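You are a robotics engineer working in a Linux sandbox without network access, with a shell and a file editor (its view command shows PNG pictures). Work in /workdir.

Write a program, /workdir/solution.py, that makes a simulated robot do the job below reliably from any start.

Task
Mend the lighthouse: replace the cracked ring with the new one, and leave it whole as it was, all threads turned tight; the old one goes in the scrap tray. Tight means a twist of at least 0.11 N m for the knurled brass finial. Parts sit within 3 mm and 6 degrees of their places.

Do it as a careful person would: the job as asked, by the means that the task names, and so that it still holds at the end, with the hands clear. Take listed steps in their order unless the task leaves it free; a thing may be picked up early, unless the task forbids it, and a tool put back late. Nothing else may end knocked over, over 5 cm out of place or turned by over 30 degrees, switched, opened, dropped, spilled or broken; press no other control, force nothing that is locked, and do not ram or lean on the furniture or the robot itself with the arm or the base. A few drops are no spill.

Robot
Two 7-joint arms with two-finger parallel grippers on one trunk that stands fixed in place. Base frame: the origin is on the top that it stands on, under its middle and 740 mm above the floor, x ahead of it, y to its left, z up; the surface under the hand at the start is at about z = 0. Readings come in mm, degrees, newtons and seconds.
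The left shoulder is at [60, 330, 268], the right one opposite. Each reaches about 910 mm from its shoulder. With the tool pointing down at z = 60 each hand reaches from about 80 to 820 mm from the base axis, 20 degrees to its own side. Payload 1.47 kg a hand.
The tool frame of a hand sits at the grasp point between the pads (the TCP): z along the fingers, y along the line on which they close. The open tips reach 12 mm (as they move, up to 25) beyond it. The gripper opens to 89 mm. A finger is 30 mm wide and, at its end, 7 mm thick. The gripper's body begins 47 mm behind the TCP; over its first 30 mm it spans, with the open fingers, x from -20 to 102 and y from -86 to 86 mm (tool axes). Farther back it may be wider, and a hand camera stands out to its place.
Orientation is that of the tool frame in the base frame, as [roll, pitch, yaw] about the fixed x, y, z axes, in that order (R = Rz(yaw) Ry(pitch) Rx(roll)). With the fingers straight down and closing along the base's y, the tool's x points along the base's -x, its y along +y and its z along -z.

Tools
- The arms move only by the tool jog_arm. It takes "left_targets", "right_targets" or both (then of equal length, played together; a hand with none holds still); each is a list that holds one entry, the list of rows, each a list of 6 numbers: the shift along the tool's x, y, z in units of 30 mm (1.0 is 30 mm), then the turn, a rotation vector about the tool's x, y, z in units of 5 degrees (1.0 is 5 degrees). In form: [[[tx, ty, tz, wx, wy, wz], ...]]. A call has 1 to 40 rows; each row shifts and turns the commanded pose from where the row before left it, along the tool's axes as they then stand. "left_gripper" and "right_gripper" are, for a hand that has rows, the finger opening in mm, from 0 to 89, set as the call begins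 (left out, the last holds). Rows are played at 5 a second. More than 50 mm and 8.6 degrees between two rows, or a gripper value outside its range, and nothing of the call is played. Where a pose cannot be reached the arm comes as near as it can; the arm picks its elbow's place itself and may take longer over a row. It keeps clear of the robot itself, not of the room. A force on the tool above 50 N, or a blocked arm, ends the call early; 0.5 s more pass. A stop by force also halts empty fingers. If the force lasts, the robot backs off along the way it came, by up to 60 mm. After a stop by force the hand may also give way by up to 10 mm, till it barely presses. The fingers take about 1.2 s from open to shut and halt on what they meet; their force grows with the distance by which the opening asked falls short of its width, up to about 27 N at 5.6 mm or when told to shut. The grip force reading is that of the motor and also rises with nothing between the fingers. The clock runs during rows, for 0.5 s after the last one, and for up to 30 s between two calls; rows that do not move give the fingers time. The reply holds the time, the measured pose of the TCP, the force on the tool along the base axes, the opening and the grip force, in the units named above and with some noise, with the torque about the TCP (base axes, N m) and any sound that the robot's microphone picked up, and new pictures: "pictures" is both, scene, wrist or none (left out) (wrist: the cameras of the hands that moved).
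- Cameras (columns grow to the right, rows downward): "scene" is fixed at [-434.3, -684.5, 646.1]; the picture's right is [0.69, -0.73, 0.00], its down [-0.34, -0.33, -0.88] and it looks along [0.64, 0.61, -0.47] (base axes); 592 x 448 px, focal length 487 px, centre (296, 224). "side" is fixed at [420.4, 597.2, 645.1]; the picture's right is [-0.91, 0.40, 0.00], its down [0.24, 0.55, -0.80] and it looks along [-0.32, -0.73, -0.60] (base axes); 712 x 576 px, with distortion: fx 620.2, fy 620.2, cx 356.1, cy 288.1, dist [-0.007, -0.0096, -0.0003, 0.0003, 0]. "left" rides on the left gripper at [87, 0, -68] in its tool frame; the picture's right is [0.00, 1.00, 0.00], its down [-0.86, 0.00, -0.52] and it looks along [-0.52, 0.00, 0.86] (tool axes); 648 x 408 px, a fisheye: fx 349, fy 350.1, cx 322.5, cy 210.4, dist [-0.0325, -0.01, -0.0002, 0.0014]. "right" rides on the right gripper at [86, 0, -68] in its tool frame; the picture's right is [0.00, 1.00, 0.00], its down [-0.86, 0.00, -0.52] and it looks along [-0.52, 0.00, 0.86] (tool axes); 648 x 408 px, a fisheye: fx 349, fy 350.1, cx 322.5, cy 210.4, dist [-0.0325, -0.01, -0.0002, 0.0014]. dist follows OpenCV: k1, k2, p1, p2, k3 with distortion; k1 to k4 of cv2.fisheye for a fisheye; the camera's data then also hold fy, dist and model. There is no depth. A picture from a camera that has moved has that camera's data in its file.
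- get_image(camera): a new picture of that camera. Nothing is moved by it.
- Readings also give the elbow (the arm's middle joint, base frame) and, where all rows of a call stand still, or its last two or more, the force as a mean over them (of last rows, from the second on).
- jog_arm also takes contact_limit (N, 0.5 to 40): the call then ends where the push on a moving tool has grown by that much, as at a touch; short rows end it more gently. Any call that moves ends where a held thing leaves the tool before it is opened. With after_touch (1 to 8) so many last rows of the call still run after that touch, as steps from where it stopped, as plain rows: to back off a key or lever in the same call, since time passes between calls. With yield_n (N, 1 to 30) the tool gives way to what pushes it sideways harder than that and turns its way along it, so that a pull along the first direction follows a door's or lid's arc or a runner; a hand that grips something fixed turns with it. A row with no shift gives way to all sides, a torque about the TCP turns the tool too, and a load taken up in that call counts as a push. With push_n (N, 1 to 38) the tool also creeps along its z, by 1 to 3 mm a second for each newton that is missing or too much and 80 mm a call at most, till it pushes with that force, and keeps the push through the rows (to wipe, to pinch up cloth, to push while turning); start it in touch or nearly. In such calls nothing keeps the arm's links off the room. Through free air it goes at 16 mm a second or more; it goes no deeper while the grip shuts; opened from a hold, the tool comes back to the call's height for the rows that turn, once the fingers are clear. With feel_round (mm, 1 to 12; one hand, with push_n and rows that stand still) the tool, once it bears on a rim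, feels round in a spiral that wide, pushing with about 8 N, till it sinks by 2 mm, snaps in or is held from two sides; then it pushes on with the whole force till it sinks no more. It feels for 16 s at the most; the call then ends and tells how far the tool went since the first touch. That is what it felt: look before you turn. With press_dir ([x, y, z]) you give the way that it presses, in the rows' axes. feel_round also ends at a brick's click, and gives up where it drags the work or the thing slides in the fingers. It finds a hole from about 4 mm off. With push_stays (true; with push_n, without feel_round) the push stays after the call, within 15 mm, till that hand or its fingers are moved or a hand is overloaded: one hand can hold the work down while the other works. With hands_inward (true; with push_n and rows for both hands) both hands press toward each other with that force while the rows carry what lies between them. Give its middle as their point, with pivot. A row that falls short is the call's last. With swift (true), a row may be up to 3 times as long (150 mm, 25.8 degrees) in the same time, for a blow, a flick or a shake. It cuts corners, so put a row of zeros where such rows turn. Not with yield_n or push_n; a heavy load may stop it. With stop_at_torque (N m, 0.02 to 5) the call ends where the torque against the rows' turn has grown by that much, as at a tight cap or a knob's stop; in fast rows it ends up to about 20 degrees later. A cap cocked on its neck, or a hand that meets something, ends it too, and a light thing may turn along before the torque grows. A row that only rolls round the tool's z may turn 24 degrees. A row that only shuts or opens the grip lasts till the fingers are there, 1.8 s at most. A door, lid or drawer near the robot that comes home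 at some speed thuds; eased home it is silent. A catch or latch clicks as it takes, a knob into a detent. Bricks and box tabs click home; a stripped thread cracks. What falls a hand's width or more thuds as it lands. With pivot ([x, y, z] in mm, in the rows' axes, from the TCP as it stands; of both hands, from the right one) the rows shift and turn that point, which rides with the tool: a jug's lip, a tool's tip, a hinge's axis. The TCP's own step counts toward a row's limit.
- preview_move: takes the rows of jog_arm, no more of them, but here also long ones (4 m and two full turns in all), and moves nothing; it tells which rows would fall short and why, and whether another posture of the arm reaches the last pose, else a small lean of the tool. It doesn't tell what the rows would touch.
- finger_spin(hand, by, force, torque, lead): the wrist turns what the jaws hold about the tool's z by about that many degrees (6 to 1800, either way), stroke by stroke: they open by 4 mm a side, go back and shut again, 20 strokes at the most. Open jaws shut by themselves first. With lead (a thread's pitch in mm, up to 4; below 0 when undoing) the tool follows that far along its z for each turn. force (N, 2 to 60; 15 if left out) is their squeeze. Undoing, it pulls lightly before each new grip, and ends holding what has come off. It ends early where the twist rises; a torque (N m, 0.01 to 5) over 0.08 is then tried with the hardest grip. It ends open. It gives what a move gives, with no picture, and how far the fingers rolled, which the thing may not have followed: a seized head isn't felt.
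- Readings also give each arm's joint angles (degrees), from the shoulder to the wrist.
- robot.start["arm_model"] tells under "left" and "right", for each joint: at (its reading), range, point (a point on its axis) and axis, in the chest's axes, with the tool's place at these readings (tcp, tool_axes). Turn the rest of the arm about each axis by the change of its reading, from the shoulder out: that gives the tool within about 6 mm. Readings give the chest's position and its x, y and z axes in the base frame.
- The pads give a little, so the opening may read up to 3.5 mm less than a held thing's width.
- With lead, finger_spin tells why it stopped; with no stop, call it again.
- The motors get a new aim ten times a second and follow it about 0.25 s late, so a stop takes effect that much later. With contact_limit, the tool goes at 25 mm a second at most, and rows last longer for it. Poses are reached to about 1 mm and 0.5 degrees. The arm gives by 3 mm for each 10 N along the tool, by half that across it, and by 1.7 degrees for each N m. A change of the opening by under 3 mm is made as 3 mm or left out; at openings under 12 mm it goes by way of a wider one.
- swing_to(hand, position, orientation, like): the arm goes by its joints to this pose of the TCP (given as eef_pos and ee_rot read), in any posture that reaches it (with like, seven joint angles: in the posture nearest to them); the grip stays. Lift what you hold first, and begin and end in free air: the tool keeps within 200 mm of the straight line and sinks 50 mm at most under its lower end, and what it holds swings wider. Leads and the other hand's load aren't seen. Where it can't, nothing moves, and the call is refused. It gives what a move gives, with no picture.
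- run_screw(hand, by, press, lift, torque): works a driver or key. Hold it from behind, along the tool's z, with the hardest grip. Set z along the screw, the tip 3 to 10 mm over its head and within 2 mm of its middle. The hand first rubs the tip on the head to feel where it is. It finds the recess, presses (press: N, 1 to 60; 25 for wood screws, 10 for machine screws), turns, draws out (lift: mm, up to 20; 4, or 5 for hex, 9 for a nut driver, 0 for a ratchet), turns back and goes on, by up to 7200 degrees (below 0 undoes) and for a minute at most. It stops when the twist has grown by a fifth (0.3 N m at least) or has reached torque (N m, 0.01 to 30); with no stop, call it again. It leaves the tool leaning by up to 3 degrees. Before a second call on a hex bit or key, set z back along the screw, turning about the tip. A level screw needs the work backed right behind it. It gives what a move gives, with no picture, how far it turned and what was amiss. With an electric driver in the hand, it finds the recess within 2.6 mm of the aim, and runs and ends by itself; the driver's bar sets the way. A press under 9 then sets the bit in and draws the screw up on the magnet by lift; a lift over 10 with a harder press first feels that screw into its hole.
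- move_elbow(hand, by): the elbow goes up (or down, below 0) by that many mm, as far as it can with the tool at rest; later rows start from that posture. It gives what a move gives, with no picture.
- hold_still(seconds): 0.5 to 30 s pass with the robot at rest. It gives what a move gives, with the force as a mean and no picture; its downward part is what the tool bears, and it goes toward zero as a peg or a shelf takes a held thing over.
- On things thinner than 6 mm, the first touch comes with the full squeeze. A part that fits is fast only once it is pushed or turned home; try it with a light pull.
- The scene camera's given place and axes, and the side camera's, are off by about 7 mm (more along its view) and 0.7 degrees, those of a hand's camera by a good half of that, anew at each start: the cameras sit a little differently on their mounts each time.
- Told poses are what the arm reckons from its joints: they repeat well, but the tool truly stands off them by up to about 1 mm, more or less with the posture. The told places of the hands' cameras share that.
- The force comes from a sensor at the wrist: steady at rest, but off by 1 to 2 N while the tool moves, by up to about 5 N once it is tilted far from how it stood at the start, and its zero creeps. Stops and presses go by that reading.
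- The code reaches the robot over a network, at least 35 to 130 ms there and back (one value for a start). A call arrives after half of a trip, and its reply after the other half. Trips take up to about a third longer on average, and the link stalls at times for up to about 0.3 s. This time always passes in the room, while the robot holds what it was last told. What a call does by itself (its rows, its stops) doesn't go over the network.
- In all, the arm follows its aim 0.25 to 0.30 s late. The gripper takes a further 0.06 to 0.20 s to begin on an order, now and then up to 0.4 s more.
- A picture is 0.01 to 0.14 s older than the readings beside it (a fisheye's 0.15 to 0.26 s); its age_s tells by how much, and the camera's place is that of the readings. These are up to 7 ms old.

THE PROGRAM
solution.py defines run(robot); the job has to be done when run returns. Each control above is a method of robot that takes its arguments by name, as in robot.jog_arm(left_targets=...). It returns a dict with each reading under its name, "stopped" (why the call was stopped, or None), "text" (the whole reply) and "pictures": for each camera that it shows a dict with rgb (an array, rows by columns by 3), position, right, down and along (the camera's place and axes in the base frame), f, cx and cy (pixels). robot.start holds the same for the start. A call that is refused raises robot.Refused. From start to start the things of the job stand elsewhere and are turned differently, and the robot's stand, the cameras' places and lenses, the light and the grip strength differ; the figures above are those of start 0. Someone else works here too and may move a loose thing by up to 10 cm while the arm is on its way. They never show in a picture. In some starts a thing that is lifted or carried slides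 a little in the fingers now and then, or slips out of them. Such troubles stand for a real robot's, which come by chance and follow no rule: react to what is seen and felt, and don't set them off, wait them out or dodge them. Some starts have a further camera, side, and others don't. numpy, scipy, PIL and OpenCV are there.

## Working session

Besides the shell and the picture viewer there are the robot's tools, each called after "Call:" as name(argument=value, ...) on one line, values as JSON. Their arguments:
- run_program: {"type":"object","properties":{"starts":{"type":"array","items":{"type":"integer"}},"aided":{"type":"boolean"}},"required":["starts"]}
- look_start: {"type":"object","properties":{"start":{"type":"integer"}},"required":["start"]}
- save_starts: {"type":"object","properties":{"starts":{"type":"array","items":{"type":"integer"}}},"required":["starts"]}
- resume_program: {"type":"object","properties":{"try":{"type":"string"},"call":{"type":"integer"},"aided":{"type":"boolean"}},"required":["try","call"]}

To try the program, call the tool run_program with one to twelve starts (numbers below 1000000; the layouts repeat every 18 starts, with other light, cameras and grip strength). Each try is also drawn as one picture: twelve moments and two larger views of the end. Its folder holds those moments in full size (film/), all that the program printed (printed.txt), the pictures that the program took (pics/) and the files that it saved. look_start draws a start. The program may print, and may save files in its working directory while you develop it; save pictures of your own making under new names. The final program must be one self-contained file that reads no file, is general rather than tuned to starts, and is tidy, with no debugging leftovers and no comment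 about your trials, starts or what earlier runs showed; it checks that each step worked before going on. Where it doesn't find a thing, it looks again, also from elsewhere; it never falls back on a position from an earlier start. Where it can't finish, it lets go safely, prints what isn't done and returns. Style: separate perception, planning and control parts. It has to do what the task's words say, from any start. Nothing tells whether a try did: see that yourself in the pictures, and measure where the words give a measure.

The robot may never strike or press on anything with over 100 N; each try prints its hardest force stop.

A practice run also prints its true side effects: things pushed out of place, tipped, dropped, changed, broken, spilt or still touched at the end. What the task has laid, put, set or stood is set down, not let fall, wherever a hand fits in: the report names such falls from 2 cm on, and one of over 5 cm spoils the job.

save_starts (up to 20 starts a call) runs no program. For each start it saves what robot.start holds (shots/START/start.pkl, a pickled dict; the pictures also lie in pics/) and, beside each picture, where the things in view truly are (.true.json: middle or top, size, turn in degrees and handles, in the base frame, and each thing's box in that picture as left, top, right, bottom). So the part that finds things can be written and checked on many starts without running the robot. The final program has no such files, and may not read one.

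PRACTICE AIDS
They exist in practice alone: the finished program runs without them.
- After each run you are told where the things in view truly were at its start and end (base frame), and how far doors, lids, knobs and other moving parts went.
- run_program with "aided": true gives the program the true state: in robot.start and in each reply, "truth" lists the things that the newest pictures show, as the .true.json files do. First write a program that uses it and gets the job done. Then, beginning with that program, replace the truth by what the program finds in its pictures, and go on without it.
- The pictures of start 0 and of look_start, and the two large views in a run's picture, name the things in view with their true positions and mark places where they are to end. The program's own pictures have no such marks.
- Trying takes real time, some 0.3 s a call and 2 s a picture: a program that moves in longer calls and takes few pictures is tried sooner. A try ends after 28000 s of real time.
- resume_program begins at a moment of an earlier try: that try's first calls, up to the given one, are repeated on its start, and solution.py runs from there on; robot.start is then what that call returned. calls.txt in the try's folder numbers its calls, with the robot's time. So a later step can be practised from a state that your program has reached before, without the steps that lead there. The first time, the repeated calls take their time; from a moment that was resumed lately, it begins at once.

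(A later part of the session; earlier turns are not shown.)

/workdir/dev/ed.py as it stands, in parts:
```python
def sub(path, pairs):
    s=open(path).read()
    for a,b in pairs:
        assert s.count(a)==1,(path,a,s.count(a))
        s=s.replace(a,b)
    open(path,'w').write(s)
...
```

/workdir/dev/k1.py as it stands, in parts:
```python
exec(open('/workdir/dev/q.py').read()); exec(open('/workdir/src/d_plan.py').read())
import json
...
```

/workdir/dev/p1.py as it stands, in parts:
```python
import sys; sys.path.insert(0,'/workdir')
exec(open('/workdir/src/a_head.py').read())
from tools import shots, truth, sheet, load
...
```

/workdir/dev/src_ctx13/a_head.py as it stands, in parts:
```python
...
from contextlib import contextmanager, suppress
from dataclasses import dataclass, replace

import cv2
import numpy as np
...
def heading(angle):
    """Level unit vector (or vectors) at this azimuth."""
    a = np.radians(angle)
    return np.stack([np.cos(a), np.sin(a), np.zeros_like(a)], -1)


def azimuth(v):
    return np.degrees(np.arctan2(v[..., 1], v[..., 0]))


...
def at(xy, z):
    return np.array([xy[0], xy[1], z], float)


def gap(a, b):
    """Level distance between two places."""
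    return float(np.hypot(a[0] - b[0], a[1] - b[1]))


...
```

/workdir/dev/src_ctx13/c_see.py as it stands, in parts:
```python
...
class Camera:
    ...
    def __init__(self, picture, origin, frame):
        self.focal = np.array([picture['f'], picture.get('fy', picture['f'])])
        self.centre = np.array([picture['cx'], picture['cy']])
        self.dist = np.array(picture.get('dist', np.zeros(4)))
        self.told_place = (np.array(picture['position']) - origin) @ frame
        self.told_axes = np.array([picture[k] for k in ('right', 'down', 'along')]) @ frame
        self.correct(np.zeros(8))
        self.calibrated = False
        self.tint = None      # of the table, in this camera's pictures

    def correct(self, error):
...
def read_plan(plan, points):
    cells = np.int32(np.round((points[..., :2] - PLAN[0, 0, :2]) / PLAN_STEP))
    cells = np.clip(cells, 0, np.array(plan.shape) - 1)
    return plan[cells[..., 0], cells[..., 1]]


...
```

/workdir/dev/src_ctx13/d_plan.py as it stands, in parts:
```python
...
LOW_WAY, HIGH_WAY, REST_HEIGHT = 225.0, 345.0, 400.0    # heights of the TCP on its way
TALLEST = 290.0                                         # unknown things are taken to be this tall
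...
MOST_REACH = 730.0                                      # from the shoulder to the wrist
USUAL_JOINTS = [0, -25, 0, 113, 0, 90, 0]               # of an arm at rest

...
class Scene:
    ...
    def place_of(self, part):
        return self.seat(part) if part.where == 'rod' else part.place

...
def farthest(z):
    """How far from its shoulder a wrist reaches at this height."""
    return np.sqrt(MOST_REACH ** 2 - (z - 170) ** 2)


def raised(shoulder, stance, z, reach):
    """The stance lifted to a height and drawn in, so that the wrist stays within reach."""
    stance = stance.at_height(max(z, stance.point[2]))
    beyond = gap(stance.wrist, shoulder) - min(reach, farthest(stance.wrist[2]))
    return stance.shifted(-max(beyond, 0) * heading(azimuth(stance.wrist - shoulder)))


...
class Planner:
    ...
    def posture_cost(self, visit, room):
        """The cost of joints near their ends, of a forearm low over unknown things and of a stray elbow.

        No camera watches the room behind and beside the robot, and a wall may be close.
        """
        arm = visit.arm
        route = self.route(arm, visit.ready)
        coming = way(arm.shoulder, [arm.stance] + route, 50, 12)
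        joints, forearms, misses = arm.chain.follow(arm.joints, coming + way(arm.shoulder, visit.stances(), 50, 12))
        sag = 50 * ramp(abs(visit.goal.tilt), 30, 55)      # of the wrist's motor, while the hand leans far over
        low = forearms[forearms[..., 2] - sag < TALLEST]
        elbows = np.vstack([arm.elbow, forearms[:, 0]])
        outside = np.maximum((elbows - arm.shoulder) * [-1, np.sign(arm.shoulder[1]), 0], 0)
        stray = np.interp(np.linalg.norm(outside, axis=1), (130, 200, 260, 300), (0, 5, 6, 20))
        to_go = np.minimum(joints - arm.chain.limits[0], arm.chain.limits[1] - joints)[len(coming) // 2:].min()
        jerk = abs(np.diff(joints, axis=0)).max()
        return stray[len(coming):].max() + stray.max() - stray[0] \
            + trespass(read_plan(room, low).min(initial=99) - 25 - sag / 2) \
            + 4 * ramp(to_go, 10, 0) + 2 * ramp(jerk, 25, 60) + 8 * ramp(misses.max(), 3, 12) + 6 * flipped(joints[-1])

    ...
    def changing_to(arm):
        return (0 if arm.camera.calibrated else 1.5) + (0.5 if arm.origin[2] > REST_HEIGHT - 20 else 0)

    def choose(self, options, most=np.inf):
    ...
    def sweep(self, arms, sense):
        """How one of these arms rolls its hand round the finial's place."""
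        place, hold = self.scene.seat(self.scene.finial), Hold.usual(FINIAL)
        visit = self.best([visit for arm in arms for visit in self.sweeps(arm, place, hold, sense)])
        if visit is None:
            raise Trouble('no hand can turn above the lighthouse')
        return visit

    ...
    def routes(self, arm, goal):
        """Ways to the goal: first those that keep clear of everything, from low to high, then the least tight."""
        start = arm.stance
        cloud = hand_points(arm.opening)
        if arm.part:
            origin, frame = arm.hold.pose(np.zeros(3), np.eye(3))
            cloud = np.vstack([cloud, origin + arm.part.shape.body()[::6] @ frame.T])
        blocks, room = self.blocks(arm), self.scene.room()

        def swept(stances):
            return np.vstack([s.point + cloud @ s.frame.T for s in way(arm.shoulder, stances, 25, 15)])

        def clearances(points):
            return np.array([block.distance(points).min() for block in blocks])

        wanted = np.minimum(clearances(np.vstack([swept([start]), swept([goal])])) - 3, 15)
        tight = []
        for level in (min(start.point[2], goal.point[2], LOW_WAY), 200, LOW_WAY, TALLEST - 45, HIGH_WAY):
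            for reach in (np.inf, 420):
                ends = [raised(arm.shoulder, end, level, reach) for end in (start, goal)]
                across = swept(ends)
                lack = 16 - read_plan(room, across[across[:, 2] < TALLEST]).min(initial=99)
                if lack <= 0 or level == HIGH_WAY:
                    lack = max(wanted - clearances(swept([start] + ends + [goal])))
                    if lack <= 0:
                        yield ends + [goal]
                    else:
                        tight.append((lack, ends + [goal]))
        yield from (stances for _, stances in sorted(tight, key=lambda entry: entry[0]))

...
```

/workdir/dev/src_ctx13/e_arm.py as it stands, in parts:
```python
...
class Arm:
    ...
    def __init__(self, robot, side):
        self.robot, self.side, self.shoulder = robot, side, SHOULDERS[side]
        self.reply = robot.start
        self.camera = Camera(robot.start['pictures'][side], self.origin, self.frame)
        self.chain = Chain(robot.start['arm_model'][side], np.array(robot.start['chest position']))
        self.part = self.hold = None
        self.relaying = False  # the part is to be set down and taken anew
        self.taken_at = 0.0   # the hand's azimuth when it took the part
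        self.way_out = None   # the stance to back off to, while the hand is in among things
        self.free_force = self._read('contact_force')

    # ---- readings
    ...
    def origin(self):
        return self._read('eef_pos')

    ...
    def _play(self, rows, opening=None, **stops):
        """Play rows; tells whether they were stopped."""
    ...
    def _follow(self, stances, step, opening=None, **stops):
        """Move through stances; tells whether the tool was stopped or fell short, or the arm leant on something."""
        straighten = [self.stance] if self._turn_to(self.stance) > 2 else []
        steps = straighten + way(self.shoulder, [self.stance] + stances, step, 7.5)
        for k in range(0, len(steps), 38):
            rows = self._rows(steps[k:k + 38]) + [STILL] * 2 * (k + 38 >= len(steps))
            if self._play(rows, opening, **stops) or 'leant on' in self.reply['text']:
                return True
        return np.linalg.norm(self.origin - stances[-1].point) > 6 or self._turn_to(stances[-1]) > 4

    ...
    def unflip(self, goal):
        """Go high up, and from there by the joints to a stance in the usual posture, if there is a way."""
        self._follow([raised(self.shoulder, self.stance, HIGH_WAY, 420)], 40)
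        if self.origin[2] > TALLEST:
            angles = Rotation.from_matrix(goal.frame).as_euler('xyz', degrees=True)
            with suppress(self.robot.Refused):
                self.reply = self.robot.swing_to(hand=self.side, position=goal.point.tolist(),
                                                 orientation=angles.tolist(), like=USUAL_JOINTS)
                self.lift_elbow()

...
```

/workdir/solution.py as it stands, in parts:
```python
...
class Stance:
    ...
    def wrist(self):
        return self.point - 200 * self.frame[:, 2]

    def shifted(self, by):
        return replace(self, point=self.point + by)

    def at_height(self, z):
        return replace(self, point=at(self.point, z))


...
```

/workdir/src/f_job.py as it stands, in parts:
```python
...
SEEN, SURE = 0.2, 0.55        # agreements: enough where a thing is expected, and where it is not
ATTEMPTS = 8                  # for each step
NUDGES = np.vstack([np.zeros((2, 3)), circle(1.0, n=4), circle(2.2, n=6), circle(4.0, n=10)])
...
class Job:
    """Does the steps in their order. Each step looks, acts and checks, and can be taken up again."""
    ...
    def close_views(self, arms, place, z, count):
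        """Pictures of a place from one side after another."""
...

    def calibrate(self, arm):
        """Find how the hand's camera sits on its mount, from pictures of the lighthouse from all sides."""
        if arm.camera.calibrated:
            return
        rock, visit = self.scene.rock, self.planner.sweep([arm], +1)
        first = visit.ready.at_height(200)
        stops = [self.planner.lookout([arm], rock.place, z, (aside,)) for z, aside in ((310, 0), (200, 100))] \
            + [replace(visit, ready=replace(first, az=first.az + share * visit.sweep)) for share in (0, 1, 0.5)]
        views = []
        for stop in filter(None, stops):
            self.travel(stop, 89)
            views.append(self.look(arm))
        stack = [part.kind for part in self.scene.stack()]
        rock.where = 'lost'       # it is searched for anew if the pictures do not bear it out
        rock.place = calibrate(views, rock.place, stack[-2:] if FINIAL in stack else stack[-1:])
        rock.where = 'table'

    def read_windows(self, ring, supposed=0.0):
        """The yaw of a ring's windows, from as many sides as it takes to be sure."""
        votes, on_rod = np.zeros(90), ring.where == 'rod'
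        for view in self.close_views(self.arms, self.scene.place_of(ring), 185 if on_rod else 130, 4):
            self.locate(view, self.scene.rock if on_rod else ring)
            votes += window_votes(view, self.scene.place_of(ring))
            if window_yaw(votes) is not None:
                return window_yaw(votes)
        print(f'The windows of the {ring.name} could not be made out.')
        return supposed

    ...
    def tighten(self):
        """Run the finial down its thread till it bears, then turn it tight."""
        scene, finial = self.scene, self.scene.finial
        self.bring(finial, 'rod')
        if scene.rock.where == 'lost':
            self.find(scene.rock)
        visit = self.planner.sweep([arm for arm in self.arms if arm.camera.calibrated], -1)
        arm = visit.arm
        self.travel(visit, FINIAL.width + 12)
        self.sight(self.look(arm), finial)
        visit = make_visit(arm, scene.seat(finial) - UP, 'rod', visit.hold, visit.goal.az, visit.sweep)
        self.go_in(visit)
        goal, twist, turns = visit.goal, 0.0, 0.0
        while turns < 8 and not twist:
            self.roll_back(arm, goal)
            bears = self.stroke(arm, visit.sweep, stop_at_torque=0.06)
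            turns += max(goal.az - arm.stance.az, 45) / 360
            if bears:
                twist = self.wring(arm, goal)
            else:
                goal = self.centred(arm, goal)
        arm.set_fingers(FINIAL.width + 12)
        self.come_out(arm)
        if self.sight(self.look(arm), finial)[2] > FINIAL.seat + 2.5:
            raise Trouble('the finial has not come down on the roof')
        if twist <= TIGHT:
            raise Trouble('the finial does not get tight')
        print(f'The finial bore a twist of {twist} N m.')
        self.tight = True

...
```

```bash
cd /workdir && python3 - <<'P'
import sys; sys.path.insert(0,'dev')
from ed import sub
sub('src/a_head.py',[('''from dataclasses import dataclass, replace
''','''from dataclasses import dataclass, replace
from itertools import product
''')])
sub('src/c_see.py',[('''        self.calibrated = False
''','''        self.calibrated = False
        self.attempts = 0     # at calibrating it
''')])
sub('src/d_plan.py',[
('''USUAL_JOINTS =''','''SAFE_REACH = 320.0                                      # with the wrist nearer, the elbow stands out behind
USUAL_JOINTS ='''),
('''def raised(shoulder, stance, z, reach):
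    """The stance lifted to a height and drawn in, so that the wrist stays within reach."""
    stance = stance.at_height(max(z, stance.point[2]))
    beyond = gap(stance.wrist, shoulder) - min(reach, farthest(stance.wrist[2]))
    return stance.shifted(-max(beyond, 0) * heading(azimuth(stance.wrist - shoulder)))
''','''def raised(shoulder, stance, z, least, most):
    """The stance lifted to a height and shifted in or out, so that the wrist's reach stays between these bounds."""
    stance = stance.at_height(max(z, stance.point[2]))
    reach = gap(stance.wrist, shoulder)
    due = np.clip(reach, least, min(most, farthest(stance.wrist[2])))
    return stance.shifted((due - reach) * heading(azimuth(stance.wrist - shoulder)))
'''),
('''(130, 200, 260, 300), (0, 5, 6, 20))
''','''(130, 200, 260, 300), (0, 5, 6, 20)) * (1 + 3 * arm.has_leant)
'''),
('''        return (0 if arm.camera.calibrated else 1.5) + (0.5 if arm.origin[2] > REST_HEIGHT - 20 else 0)
''','''        calibrating = 0 if arm.camera.calibrated else 1.5 + 5 * arm.camera.attempts
        return calibrating + (0.5 if arm.origin[2] > REST_HEIGHT - 20 else 0)
'''),
('''        """Ways to the goal: first those that keep clear of everything, from low to high, then the least tight."""
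''','''        """Ways to the goal: first those that keep clear of everything, from low to high, then the least tight.

        An arm that has leant on something rather takes its hand away from its shoulder as it lifts it.
        """
'''),
('''        tight = []
        for level in (min(start.point[2], goal.point[2], LOW_WAY), 200, LOW_WAY, TALLEST - 45, HIGH_WAY):
            for reach in (np.inf, 420):
                ends = [raised(arm.shoulder, end, level, reach) for end in (start, goal)]
                across = swept(ends)
                lack = 16 - read_plan(room, across[across[:, 2] < TALLEST]).min(initial=99)
                if lack <= 0 or level == HIGH_WAY:
                    lack = max(wanted - clearances(swept([start] + ends + [goal])))
                    if lack <= 0:
                        yield ends + [goal]
                    else:
                        tight.append((lack, ends + [goal]))
''','''        levels = (min(start.point[2], goal.point[2], LOW_WAY), 200, LOW_WAY, TALLEST - 45, HIGH_WAY)
        tight = []
        for least, level, most in product([SAFE_REACH] * arm.has_leant + [0], levels, (np.inf, 420)):
            ends = [raised(arm.shoulder, end, level, least, most) for end in (start, goal)]
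            across = swept(ends)
            if level == HIGH_WAY or read_plan(room, across[across[:, 2] < TALLEST]).min(initial=99) >= 16:
                lack = max(wanted - clearances(swept([start] + ends + [goal])))
                if lack <= 0:
                    yield ends + [goal]
                else:
                    tight.append((lack, ends + [goal]))
'''),
])
sub('src/e_arm.py',[
('''        self.part = self.hold = None
        self.relaying = False  # the part is to be set down and taken anew
        self.taken_at = 0.0   # the hand's azimuth when it took the part
        self.way_out = None   # the stance to back off to, while the hand is in among things
''','''        self.part = self.hold = None
        self.relaying = False     # the part is to be set down and taken anew
        self.taken_at = 0.0       # the hand's azimuth when it took the part
        self.way_out = None       # the stance to back off to, while the hand is in among things
        self.has_leant = False    # one of its links has met something
'''),
('''            if self._play(rows, opening, **stops) or 'leant on' in self.reply['text']:
                return True
''','''            stopped = self._play(rows, opening, **stops)
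            leant = 'leant on' in self.reply['text']
            self.has_leant |= leant
            if stopped or leant:
                return True
'''),
('''HIGH_WAY, 420)], 40)''','''HIGH_WAY, 0, 420)], 40)'''),
])
sub('src/f_job.py',[
('''ATTEMPTS = 8                  #''','''ATTEMPTS = 12                 #'''),
('''    def calibrate(self, arm):
        """Find how the hand's camera sits on its mount, from pictures of the lighthouse from all sides."""
        if arm.camera.calibrated:
            return
''','''    def calibrated_arms(self):
        return [arm for arm in self.arms if arm.camera.calibrated]

    def calibrate(self, arm):
        """Find how the hand's camera sits on its mount, from pictures of the lighthouse from all sides."""
        if arm.camera.calibrated:
            return
        arm.camera.attempts += 1
'''),
('''        for view in self.close_views(self.arms, self.scene.place_of(ring), 185 if on_rod else 130, 4):
''','''        arms, z = (self.calibrated_arms(), 185) if on_rod else (self.arms, 130)
        for view in self.close_views(arms, self.scene.place_of(ring), z, 4):
'''),
('''self.planner.sweep([arm for arm in self.arms if arm.camera.calibrated], -1)''','''self.planner.sweep(self.calibrated_arms(), -1)'''),
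])
P
./build.sh && awk 'length>120 {print FILENAME": "FNR}' solution.py; grep -n "has_leant" solution.py
cat > dev/e254.py <<'P'

RESUME = ('070_start254', 6)
_st1 = Job.steps
def _st(self):
    for k, step in enumerate(_st1(self)):
        if k == 0:
            for a in self.arms:
                a.has_leant = False; a.camera.attempts = 0
            n = self.scene.new; n.where, n.shaken, n.place = 'lost', True, at((158, 121), 0)
        yield step
Job.steps = _st
P
./build.sh log e254
```

```text
2077 lines
solution.py: 1056
1056:        stray = np.interp(np.linalg.norm(outside, axis=1), (130, 200, 260, 300), (0, 5, 6, 20)) * (1 + 3 * arm.has_leant)
1267:        for least, level, most in product([SAFE_REACH] * arm.has_leant + [0], levels, (np.inf, 420)):
1302:        self.has_leant = False    # one of its links has met something
1399:            self.has_leant |= leant
2190 lines
```

Call:
resume_program(try="070_start254", call=200, aided=true)

```text
start 254: the program ran to its end; ended at 929 s after 325 calls; force stops 0; side effects: none; picture: runs/071_start254/film.png
truly, at the start (base frame, mm): new ring middle [103.0, 112.0, 15.0], turned 68.0 degrees; railed gallery middle [219.0, 134.0, 92.0], turned 45.0 degrees; lighthouse lantern middle [219.0, 134.0, 103.0], turned 45.0 degrees; lighthouse roof middle [219.0, 134.0, 127.0], turned 45.0 degrees; knurled brass finial middle [219.0, 134.0, 148.0], turned 45.0 degrees; cracked ring middle [219.0, 134.0, 67.0], turned 45.0 degrees; mayak scrap top [107.0, -166.0, 4.0], turned 65.0 degrees; leaflet middle [378.0, 495.0, 133.0], turned 50.0 degrees; lighthouse rock middle [219.0, 134.0, 73.0], turned 45.0 degrees
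truly, at the end (base frame, mm): new ring middle [219.0, 134.0, 67.0], turned 137.0 degrees; railed gallery middle [220.0, 135.0, 92.0], turned 45.0 degrees; lighthouse lantern middle [220.0, 135.0, 103.0], turned 42.0 degrees; lighthouse roof middle [219.0, 134.0, 127.0], turned 40.0 degrees; knurled brass finial middle [219.0, 134.0, 148.0], turned -141.0 degrees; cracked ring middle [108.0, -165.0, 19.0], turned 162.0 degrees; mayak scrap top [107.0, -166.0, 4.0], turned 65.0 degrees; leaflet middle [378.0, 495.0, 133.0], turned 50.0 degrees
Trying again: the left arm was stopped on its way.
Trying again: the left arm was stopped on its way.
Trying again: the new ring is not where it was.
The finial bore a twist of 0.15 N m.
The lighthouse is mended.
calls 322 pics 44 real 537
```

```bash
cd /workdir && grep -n -B3 -A5 "leant" runs/071_start254/log.txt | cut -c1-300 | head -50; grep -n -E "twist|windows|green" runs/071_start254/log.txt | cut -c1-140
```

```text
39-31 425.0 l lift_elbow<travel<calibrate<inspect [220.1, 134.4, 199.7] [-180.0, 0.2, -50.5] F [-0.1, -0.2, 0.4] T -0.01 op 88.8 0.1 J [40, -44, 9, 158, 6, 66, -6] E [-133, 104] 
40-PIC 6 look<calibrate<inspect<recover
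41-   plan best<lookout<close_views<inspect 22 1.7s ['l [ 17. 178.] roll 40 tilt 0 sw 0.0 c 2.4+8.5'] 0
42:35 431.1 l go<travel [167.6, 105.1, 198.7] [-179.7, 0.2, -55.7] F [0.0, 0.0, 0.3] T -0.02 op 88.8 0.1 J [47, -46, 15, 158, 11, 67, -2] E [-132, 122] stopped in row 5 (left hand): the arm was blocked (upper arm on someth the left upper arm leant on something, up to 54 N hardest press of base, trun
43-36 432.7 l wait<go<travel<close_views [167.5, 105.3, 198.6] [-179.7, 0.1, -55.7] F [0.0, 0.0, 0.2] T -0.01 op 88.8 0.0 J [47, -46, 15, 158, 11, 67, -2] E [-131, 121] 
44-37 434.5 l go<travel [220.3, 134.6, 200.1] [179.9, 0.4, -50.4] F [0.0, -0.2, 0.1] T -0.02 op 88.8 0.1 J [40, -44, 9, 157, 7, 67, -6] E [-134, 103] 
45-PRINT Trying again: the left arm was stopped on its way.
46-39 438.4 l go<rest [398.2, 359.4, 400.4] [180.0, -0.4, 5.1] F [0.2, 0.1, 0.3] T -0.01 op 88.8 0.1 J [10, -25, -11, 112, -4, 92, 5] E [-78, 24] 
47-40   preview no: right hand would fall short: row 18 (row 18: the arm would meet the other arm; short by 20.0 mm and 0.0 degrees; no clear posture reaches the last pos
--
56-   fit red [ 19.9 175.8   0. ] 0.38 moved 1.8 lean 97.6 to 331 err [  2.9  -2.2 -10. ] tilt 98 yaw 50.0
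57-50 454.3 l go<trim [27.2, 170.3, 35.2] [179.9, 25.0, -37.2] F [-0.2, -0.3, 0.2] T -0.03 op 72.9 0.2 J [52, -25, 35, 174, 40, 54, 13] E [-77, 50] 
58-51 455.9 l set_fingers<shut_on<take [27.2, 170.2, 35.3] [179.9, 25.0, -37.2] F [-0.3, 0.0, 0.5] T -0.02 op 52.7 27.6 J [52, -25, 35, 174, 40, 54, 13] E [-76, 52] 
59:52 458.3 l go<come_out [27.4, 170.2, 122.5] [179.7, 24.7, -37.1] F [-0.4, -0.1, -0.3] T -0.03 op 52.7 27.0 J [59, -46, 20, 169, 29, 78, 22] E [-107, 141] stopped in row 6 (left hand): the arm was blocked (upper arm on someth the left upper arm leant on something, up to 44 N
60-53 459.9 l wait<go<come_out<take [27.3, 170.2, 122.5] [179.7, 24.6, -37.1] F [-0.5, -0.1, -0.4] T -0.04 op 52.7 26.9 J [59, -46, 20, 169, 29, 78, 22] E [-107, 141] 
61-54 461.7 l go<come_out [27.0, 170.4, 35.2] [-180.0, 25.0, -37.1] F [-0.6, -0.2, -0.1] T -0.05 op 52.7 27.5 J [59, -24, 27, 174, 37, 52, 16] E [-60, 54] 
62-PRINT Trying again: the left arm was stopped on its way.
63-55 463.5 l go<come_out [27.3, 170.7, 130.7] [-180.0, 25.0, -37.1] F [-0.3, -0.2, -0.4] T -0.04 op 52.7 27.0 J [58, -46, 20, 168, 28, 80, 22] E [-109, 144] 
64-   plan best<park<deliver<bring 109 0.3s ['l [459. 194.] roll 60 tilt -60 sw 0.0 c 5.5+0.0'] 0
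108:   plan best<lookout<close_views<read_windows 48 0.1s ['l [460. 193.] roll 0 tilt 0 sw 0.0 c 0.5+0.0'] 0.5
110:PIC 15 look<close_views<read_windows<note_windows
112:   windows 54.7708168853584 0.473 0.0
113:   windows 54.7708168853584 0.473 0.0
141:   plan best<lookout<close_views<read_windows 33 0.2s ['l [417. 262.] roll 0 tilt 0 sw 0.0 c 0.4+0.0'] 0.5
143:PIC 20 look<close_views<read_windows<note_windows
145:   windows 58.198333685722254 0.393 0.0
146:   windows 58.198333685722254 0.393 0.0
177:   plan best<lookout<close_views<read_windows 60 0.5s ['r [219. 134.] roll -80 tilt 0 sw 0.0 c 1.4+0.0'] 0
179:PIC 25 look<close_views<read_windows<note_windows
181:   windows 44.80420775788401 0.591 0.0
182:   windows 44.80420775788401 0.591 0.0
249:   fit green [399.1  73.5   0. ] 0.94 moved 0.0 err [0.1 0.5 0. ] tilt 0 yaw 17.0
252:   fit green [399.3  73.2   0. ] 0.79 moved 0.3 err [0.3 0.2 0. ] tilt 0 yaw 17.0
258:   held green [ 0.8 -0.  25.1] 1.4 score 0.77 change [ 0.2 -0.   0.3] err [-0.2 -0.6  0.2] tilt 0 yaw 38.0
273:   onrod green [219.3 134.  117.3] 0.94 err [0.3 0.  0.3] tilt 0 yaw 39.0
346:PRINT The finial bore a twist of 0.15 N m.
```

```bash
cd /workdir && sed -n '94,117p' runs/070_start254/log.txt | cut -c1-175; echo; sed -n '244,274p' runs/071_start254/log.txt | cut -c1-175
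```

```text
STEP 2 bring roof table after call 92
   plan pick<fetch<bring 58 0.1s ['r [219. 134.] roll 0 tilt 0 sw 0.0 c 1.2+0.0'] 60
94 197.1 r go<travel [218.4, 134.3, 195.5] [179.7, -0.2, 71.3] F [-0.4, -0.2, -0.2] T 0.01 op 64.0 0.0 J [25, 8, 47, 115, -7, 58, 5] E [53, 67] 
PIC 12 look<take<fetch<bring
   fit blue [219.  134.5   0. ] 0.72 moved 0.1 err [-0.   0.5  0. ] tilt 0 yaw 45.0
   onrod green [219.  134.5 117.1] 0.95 err [0.  0.5 0.1] tilt 0 yaw 45.0
97 201.6 r feel<go_in [218.4, 134.2, 141.1] [-179.8, -0.1, 71.3] F [-0.4, -0.3, 0.2] T 0.01 op 64.0 0.1 J [27, 13, 45, 119, -12, 51, 8] E [76, 82] 
98 202.8 r go<trim [219.6, 134.4, 142.1] [-180.0, 0.4, 70.8] F [-0.5, -0.3, -0.1] T 0.0 op 64.0 0.0 J [27, 14, 45, 119, -12, 52, 9] E [78, 83] 
99 204.0 r go<trim [219.6, 134.2, 142.1] [-179.8, -0.1, 71.3] F [-0.5, -0.2, -0.3] T 0.0 op 64.0 0.0 J [27, 13, 45, 119, -12, 51, 8] E [77, 82] 
100 205.6 r set_fingers<shut_on<take [219.6, 134.2, 142.1] [-179.8, -0.1, 71.3] F [-0.6, -0.2, 0.2] T 0.0 op 47.7 17.9 J [27, 13, 45, 119, -12, 51, 8] E [77, 82] 
101 206.7 r wait<relieve<come_out<take [219.5, 134.2, 142.1] [-179.9, -0.1, 71.3] F [-0.4, -0.2, 0.2] T 0.0 op 47.7 18.0 J [27, 13, 45, 119, -12, 51, 8] E [75, 82] 
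102 209.9 r feel<slide [218.9, 134.5, 194.4] [-179.8, -0.1, 71.4] F [-0.4, -0.4, -0.1] T 0.0 op 47.7 17.9 J [25, 8, 47, 115, -7, 58, 5] E [54, 69] 
   plan best<park<deliver<bring 147 0.1s ['r [399.  74.] roll 0 tilt 0 sw 0.0 c 2.8+0.0'] 0
104 214.1 r go<travel [399.5, 73.2, 130.9] [179.6, 0.0, 49.7] F [-0.6, -0.4, -0.1] T 0.01 op 47.2 17.1 J [18, 20, 34, 111, -14, 52, 10] E [125, 73] 
105 215.3 r lift_elbow<travel<set_down<deliver [399.4, 72.8, 131.0] [179.6, 0.0, 49.7] F [-0.4, -0.3, -0.2] T 0.0 op 47.2 16.5 J [39, 17, 11, 112, -4, 51, 3] E [99, 95] 
PIC 13 look<set_down<deliver<bring
   held green [ 0.6  0.  24.8] 0.1 score 0.73 change [ 0.6  0.  -0.3] err [ 0.  -0.3  0. ] tilt 0 yaw 17.0
108 221.6 r feel<go_in [398.4, 73.0, 32.8] [-179.7, 0.0, 49.7] F [-0.4, -0.2, -0.2] T 0.0 op 47.2 16.9 J [40, 27, 10, 115, -7, 37, 5] E [133, 124] 
109 224.2 r feel<set_down [399.2, 73.3, 25.1] [180.0, 0.4, 50.2] F [-0.3, -0.1, 0.2] T 0.0 op 47.2 17.1 J [40, 28, 10, 114, -7, 37, 5] E [136, 128] stopped in row 10 (right ha
110 225.3 r wait<relieve<set_down<deliver [399.2, 73.3, 25.1] [180.0, 0.4, 50.2] F [-0.5, -0.2, 0.3] T 0.01 op 47.2 17.7 J [40, 28, 10, 114, -7, 37, 5] E [137, 127] 
111 226.7 r set_fingers<let_go<set_down [399.2, 73.3, 25.1] [180.0, 0.4, 50.2] F [-0.3, -0.3, 0.0] T 0.01 op 63.2 0.1 J [40, 28, 10, 114, -7, 37, 5] E [137, 127] 
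112 228.3 r go<come_out [397.8, 74.0, 129.8] [180.0, 0.4, 50.2] F [-0.3, -0.1, 0.0] T 0.0 op 63.2 0.0 J [38, 17, 12, 111, -4, 51, 3] E [99, 94] 
PIC 14 look<set_down<deliver<bring
   fit green [399.1  73.5   0. ] 0.94 moved 0.4 err [0.1 0.5 0. ] tilt 0 yaw 17.0

   onrod yellow [218.8 133.5  88.8] 0.73 err [-0.2 -0.5 -0.2] tilt 0 yaw 42.0
STEP 9 bring roof rod after call 220
   plan pick<fetch<bring 577 1.2s ['r [399.  73.] roll 0 tilt 0 sw 0.0 c 0.3+0.0', 'r [219. 134.] roll 0 tilt 0 sw 0.0 c 1.2+0.0'] 0
223 714.2 r go<travel [399.5, 73.2, 130.4] [179.7, 0.1, 49.7] F [-0.6, -0.2, 0.1] T 0.02 op 63.2 0.1 J [42, 17, 7, 111, -3, 51, 2] E [95, 97] 
PIC 34 look<take<fetch<bring
   fit green [399.1  73.5   0. ] 0.94 moved 0.0 err [0.1 0.5 0. ] tilt 0 yaw 17.0
226 720.9 r feel<go_in [398.9, 72.7, 24.7] [-179.6, 0.0, 50.2] F [-0.2, -0.3, -0.1] T 0.02 op 63.2 0.1 J [42, 28, 7, 115, -5, 36, 3] E [131, 131] 
PIC 35 look<take<fetch<bring
   fit green [399.3  73.2   0. ] 0.79 moved 0.3 err [0.3 0.2 0. ] tilt 0 yaw 17.0
229 723.5 r set_fingers<shut_on<take [398.8, 72.8, 24.8] [-179.6, 0.0, 50.2] F [-0.2, -0.3, 0.1] T 0.02 op 47.2 18.5 J [42, 28, 7, 115, -5, 36, 3] E [131, 131] 
230 725.3 r go<come_out [398.4, 73.9, 129.6] [179.7, 0.1, 50.2] F [-0.4, -0.1, -0.2] T 0.01 op 47.2 18.7 J [42, 17, 8, 111, -3, 51, 2] E [95, 97] 
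   plan best<put<deliver<bring 1 0.1s ['r [219. 134.] roll 0 tilt 0 sw 0.0 c 1.2+0.0'] 0
232 729.3 r go<travel [219.0, 133.3, 194.9] [-180.0, -0.1, 70.9] F [-0.1, -0.2, -0.4] T 0.01 op 47.2 18.1 J [50, 6, 21, 115, -2, 58, 2] E [36, 72] 
PIC 36 look<aim<enter<<genexpr>
   held green [ 0.8 -0.  25.1] 1.4 score 0.77 change [ 0.2 -0.   0.3] err [-0.2 -0.6  0.2] tilt 0 yaw 38.0
   fit blue [219.  134.4   0. ] 0.72 moved 0.1 err [-0.   0.4  0. ] tilt 0 yaw 45.0
235 731.8 r go<trim [218.6, 134.2, 176.1] [180.0, 1.4, 71.7] F [-0.3, -0.1, -0.4] T 0.02 op 47.2 18.0 J [50, 8, 21, 115, -3, 57, 2] E [42, 83] 
236 735.8 r feel<slide [218.6, 133.7, 159.7] [180.0, 1.4, 71.7] F [-0.2, 0.0, 0.2] T 0.01 op 47.2 17.5 J [50, 9, 21, 117, -4, 55, 2] E [46, 88] 
237 737.4 r feel<slide [218.6, 133.6, 149.0] [180.0, 1.4, 71.7] F [0.0, 0.4, -0.3] T 0.02 op 47.2 18.3 J [50, 10, 21, 118, -4, 53, 2] E [50, 91] 
238 739.9 r feel<slide [218.8, 134.5, 142.1] [180.0, 1.4, 71.7] F [-0.2, -0.3, 0.6] T 0.02 op 47.2 18.5 J [51, 11, 21, 118, -5, 52, 3] E [52, 94] stopped in row 9 (right hand)
239 740.9 r wait<relieve<slide<thread_on [218.9, 133.6, 142.2] [180.0, 1.4, 71.7] F [-0.4, 0.2, 0.3] T 0.02 op 47.2 18.6 J [50, 11, 21, 118, -5, 52, 3] E [52, 94] 
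240 742.2 r feel<slide [219.0, 134.1, 142.2] [180.0, 1.4, 71.7] F [-0.3, -0.3, 0.7] T 0.01 op 47.2 18.2 J [50, 11, 21, 118, -5, 52, 3] E [52, 94] stopped in row 3 (right hand)
241 743.3 r wait<relieve<slide<thread_on [218.6, 134.2, 142.3] [180.0, 1.4, 71.7] F [-0.4, -0.5, 0.5] T 0.02 op 47.2 18.1 J [50, 11, 21, 118, -5, 52, 3] E [52, 94] 
242 745.0 r feel<slide [218.8, 134.6, 142.1] [-179.9, 1.1, 71.7] F [-0.2, -0.3, 0.4] T 0.01 op 47.2 18.0 J [50, 11, 21, 118, -5, 52, 3] E [52, 94] stopped in row 6 (right hand
243 746.1 r wait<relieve<slide<thread_on [218.8, 133.7, 142.2] [179.9, 1.5, 71.7] F [-0.3, 0.1, 0.8] T 0.02 op 47.2 18.2 J [50, 11, 21, 118, -5, 52, 3] E [52, 94] 
244 747.5 r set_fingers<let_go<thread_on [218.8, 133.7, 142.2] [179.9, 1.5, 71.7] F [-0.2, 0.1, 0.2] T 0.02 op 63.2 0.1 J [50, 11, 21, 118, -5, 52, 3] E [52, 94] 
245 748.9 r go<come_out [218.8, 134.4, 195.1] [179.9, 1.5, 71.7] F [-0.3, -0.2, 0.0] T 0.02 op 63.2 0.1 J [50, 7, 21, 113, -3, 60, 1] E [40, 79] 
PIC 37 look<thread_on<deliver<bring
   fit blue [219.3 134.5   0. ] 0.72 moved 0.3 err [0.3 0.5 0. ] tilt 0 yaw 45.0
   onrod green [219.3 134.  117.3] 0.94 err [0.3 0.  0.3] tilt 0 yaw 39.0
STEP 10 bring finial rod after call 247
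```

```bash
cd /workdir && python3 - <<'P'
import sys; sys.path.insert(0,'dev')
from ed import sub
sub('src/d_plan.py',[
('''(130, 200, 260, 300), (0, 5, 6, 20)) * (1 + 3 * arm.has_leant)
''','''(130, 200, 260, 300), (0, 5, 6, 20))
        stray *= 4 if arm.has_leant else 1
''')])
P
./build.sh && awk 'length>120 {print FILENAME": "FNR}' solution.py; grep -c -E "open\(|np\.load|pickle|imwrite|truth" solution.py; cp solution.py dev/final_v6.py; rm -rf dev/src_ctx13b; cp -r src dev/src_ctx13b; diff dev/final_v5.py solution.py
```

```text
2078 lines
0
8a9
> from itertools import product
294a296
>         self.attempts = 0     # at calibrating it
811a814
> SAFE_REACH = 320.0                                      # with the wrist nearer, the elbow stands out behind
904,905c907,908
< def raised(shoulder, stance, z, reach):
<     """The stance lifted to a height and drawn in, so that the wrist stays within reach."""
---
> def raised(shoulder, stance, z, least, most):
>     """The stance lifted to a height and shifted in or out, so that the wrist's reach stays between these bounds."""
907,908c910,912
<     beyond = gap(stance.wrist, shoulder) - min(reach, farthest(stance.wrist[2]))
<     return stance.shifted(-max(beyond, 0) * heading(azimuth(stance.wrist - shoulder)))
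---
>     reach = gap(stance.wrist, shoulder)
>     due = np.clip(reach, least, min(most, farthest(stance.wrist[2])))
>     return stance.shifted((due - reach) * heading(azimuth(stance.wrist - shoulder)))
1052a1057
>         stray *= 4 if arm.has_leant else 1
1084c1089,1090
<         return (0 if arm.camera.calibrated else 1.5) + (0.5 if arm.origin[2] > REST_HEIGHT - 20 else 0)
---
>         calibrating = 0 if arm.camera.calibrated else 1.5 + 5 * arm.camera.attempts
>         return calibrating + (0.5 if arm.origin[2] > REST_HEIGHT - 20 else 0)
1242c1248,1251
<         """Ways to the goal: first those that keep clear of everything, from low to high, then the least tight."""
---
>         """Ways to the goal: first those that keep clear of everything, from low to high, then the least tight.
> 
>         An arm that has leant on something rather takes its hand away from its shoulder as it lifts it.
>         """
1256a1266
>         levels = (min(start.point[2], goal.point[2], LOW_WAY), 200, LOW_WAY, TALLEST - 45, HIGH_WAY)
1258,1268c1268,1276
<         for level in (min(start.point[2], goal.point[2], LOW_WAY), 200, LOW_WAY, TALLEST - 45, HIGH_WAY):
<             for reach in (np.inf, 420):
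<                 ends = [raised(arm.shoulder, end, level, reach) for end in (start, goal)]
<                 across = swept(ends)
<                 lack = 16 - read_plan(room, across[across[:, 2] < TALLEST]).min(initial=99)
<                 if lack <= 0 or level == HIGH_WAY:
<                     lack = max(wanted - clearances(swept([start] + ends + [goal])))
<                     if lack <= 0:
<                         yield ends + [goal]
<                     else:
<                         tight.append((lack, ends + [goal]))
---
>         for least, level, most in product([SAFE_REACH] * arm.has_leant + [0], levels, (np.inf, 420)):
>             ends = [raised(arm.shoulder, end, level, least, most) for end in (start, goal)]
>             across = swept(ends)
>             if level == HIGH_WAY or read_plan(room, across[across[:, 2] < TALLEST]).min(initial=99) >= 16:
>                 lack = max(wanted - clearances(swept([start] + ends + [goal])))
>                 if lack <= 0:
>                     yield ends + [goal]
>                 else:
>                     tight.append((lack, ends + [goal]))
1292,1294c1300,1303
<         self.relaying = False  # the part is to be set down and taken anew
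<         self.taken_at = 0.0   # the hand's azimuth when it took the part
<         self.way_out = None   # the stance to back off to, while the hand is in among things
---
>         self.relaying = False     # the part is to be set down and taken anew
>         self.taken_at = 0.0       # the hand's azimuth when it took the part
>         self.way_out = None       # the stance to back off to, while the hand is in among things
>         self.has_leant = False    # one of its links has met something
1389c1398,1401
<             if self._play(rows, opening, **stops) or 'leant on' in self.reply['text']:
---
>             stopped = self._play(rows, opening, **stops)
>             leant = 'leant on' in self.reply['text']
>             self.has_leant |= leant
>             if stopped or leant:
1449c1461
<         self._follow([raised(self.shoulder, self.stance, HIGH_WAY, 420)], 40)
---
>         self._follow([raised(self.shoulder, self.stance, HIGH_WAY, 0, 420)], 40)
1490c1502
< ATTEMPTS = 8                  # for each step
---
> ATTEMPTS = 12                 # for each step
1702a1715,1717
>     def calibrated_arms(self):
>         return [arm for arm in self.arms if arm.camera.calibrated]
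> 
1706a1722
>         arm.camera.attempts += 1
1720c1736
<     def read_windows(self, ring):
---
>     def read_windows(self, ring, supposed=0.0):
1723c1739,1740
<         for view in self.close_views(self.arms, self.scene.place_of(ring), 185 if on_rod else 130, 4):
---
>         arms, z = (self.calibrated_arms(), 185) if on_rod else (self.arms, 130)
>         for view in self.close_views(arms, self.scene.place_of(ring), z, 4):
1729c1746,1750
<         return 0.0
---
>         return supposed
> 
>     def note_windows(self, ring):
>         """See how far a ring is turned from the way the cracked one sat."""
>         ring.twist = self.read_windows(ring, self.window_yaw + ring.twist) - self.window_yaw
1771c1792
<             part.twist = self.read_windows(part) - self.window_yaw
---
>             self.note_windows(part)
1886c1907,1909
<         if (high or abs(wrap(part.twist, part.kind.period)) > 5.5) and part not in self.reseated:
---
>         if part.kind is RING:
>             self.note_windows(part)
>         if (high or abs(wrap(part.twist, part.kind.period)) > 5) and part not in self.reseated:
1995c2018
<         visit = self.planner.sweep([arm for arm in self.arms if arm.camera.calibrated], -1)
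---
>         visit = self.planner.sweep(self.calibrated_arms(), -1)
```

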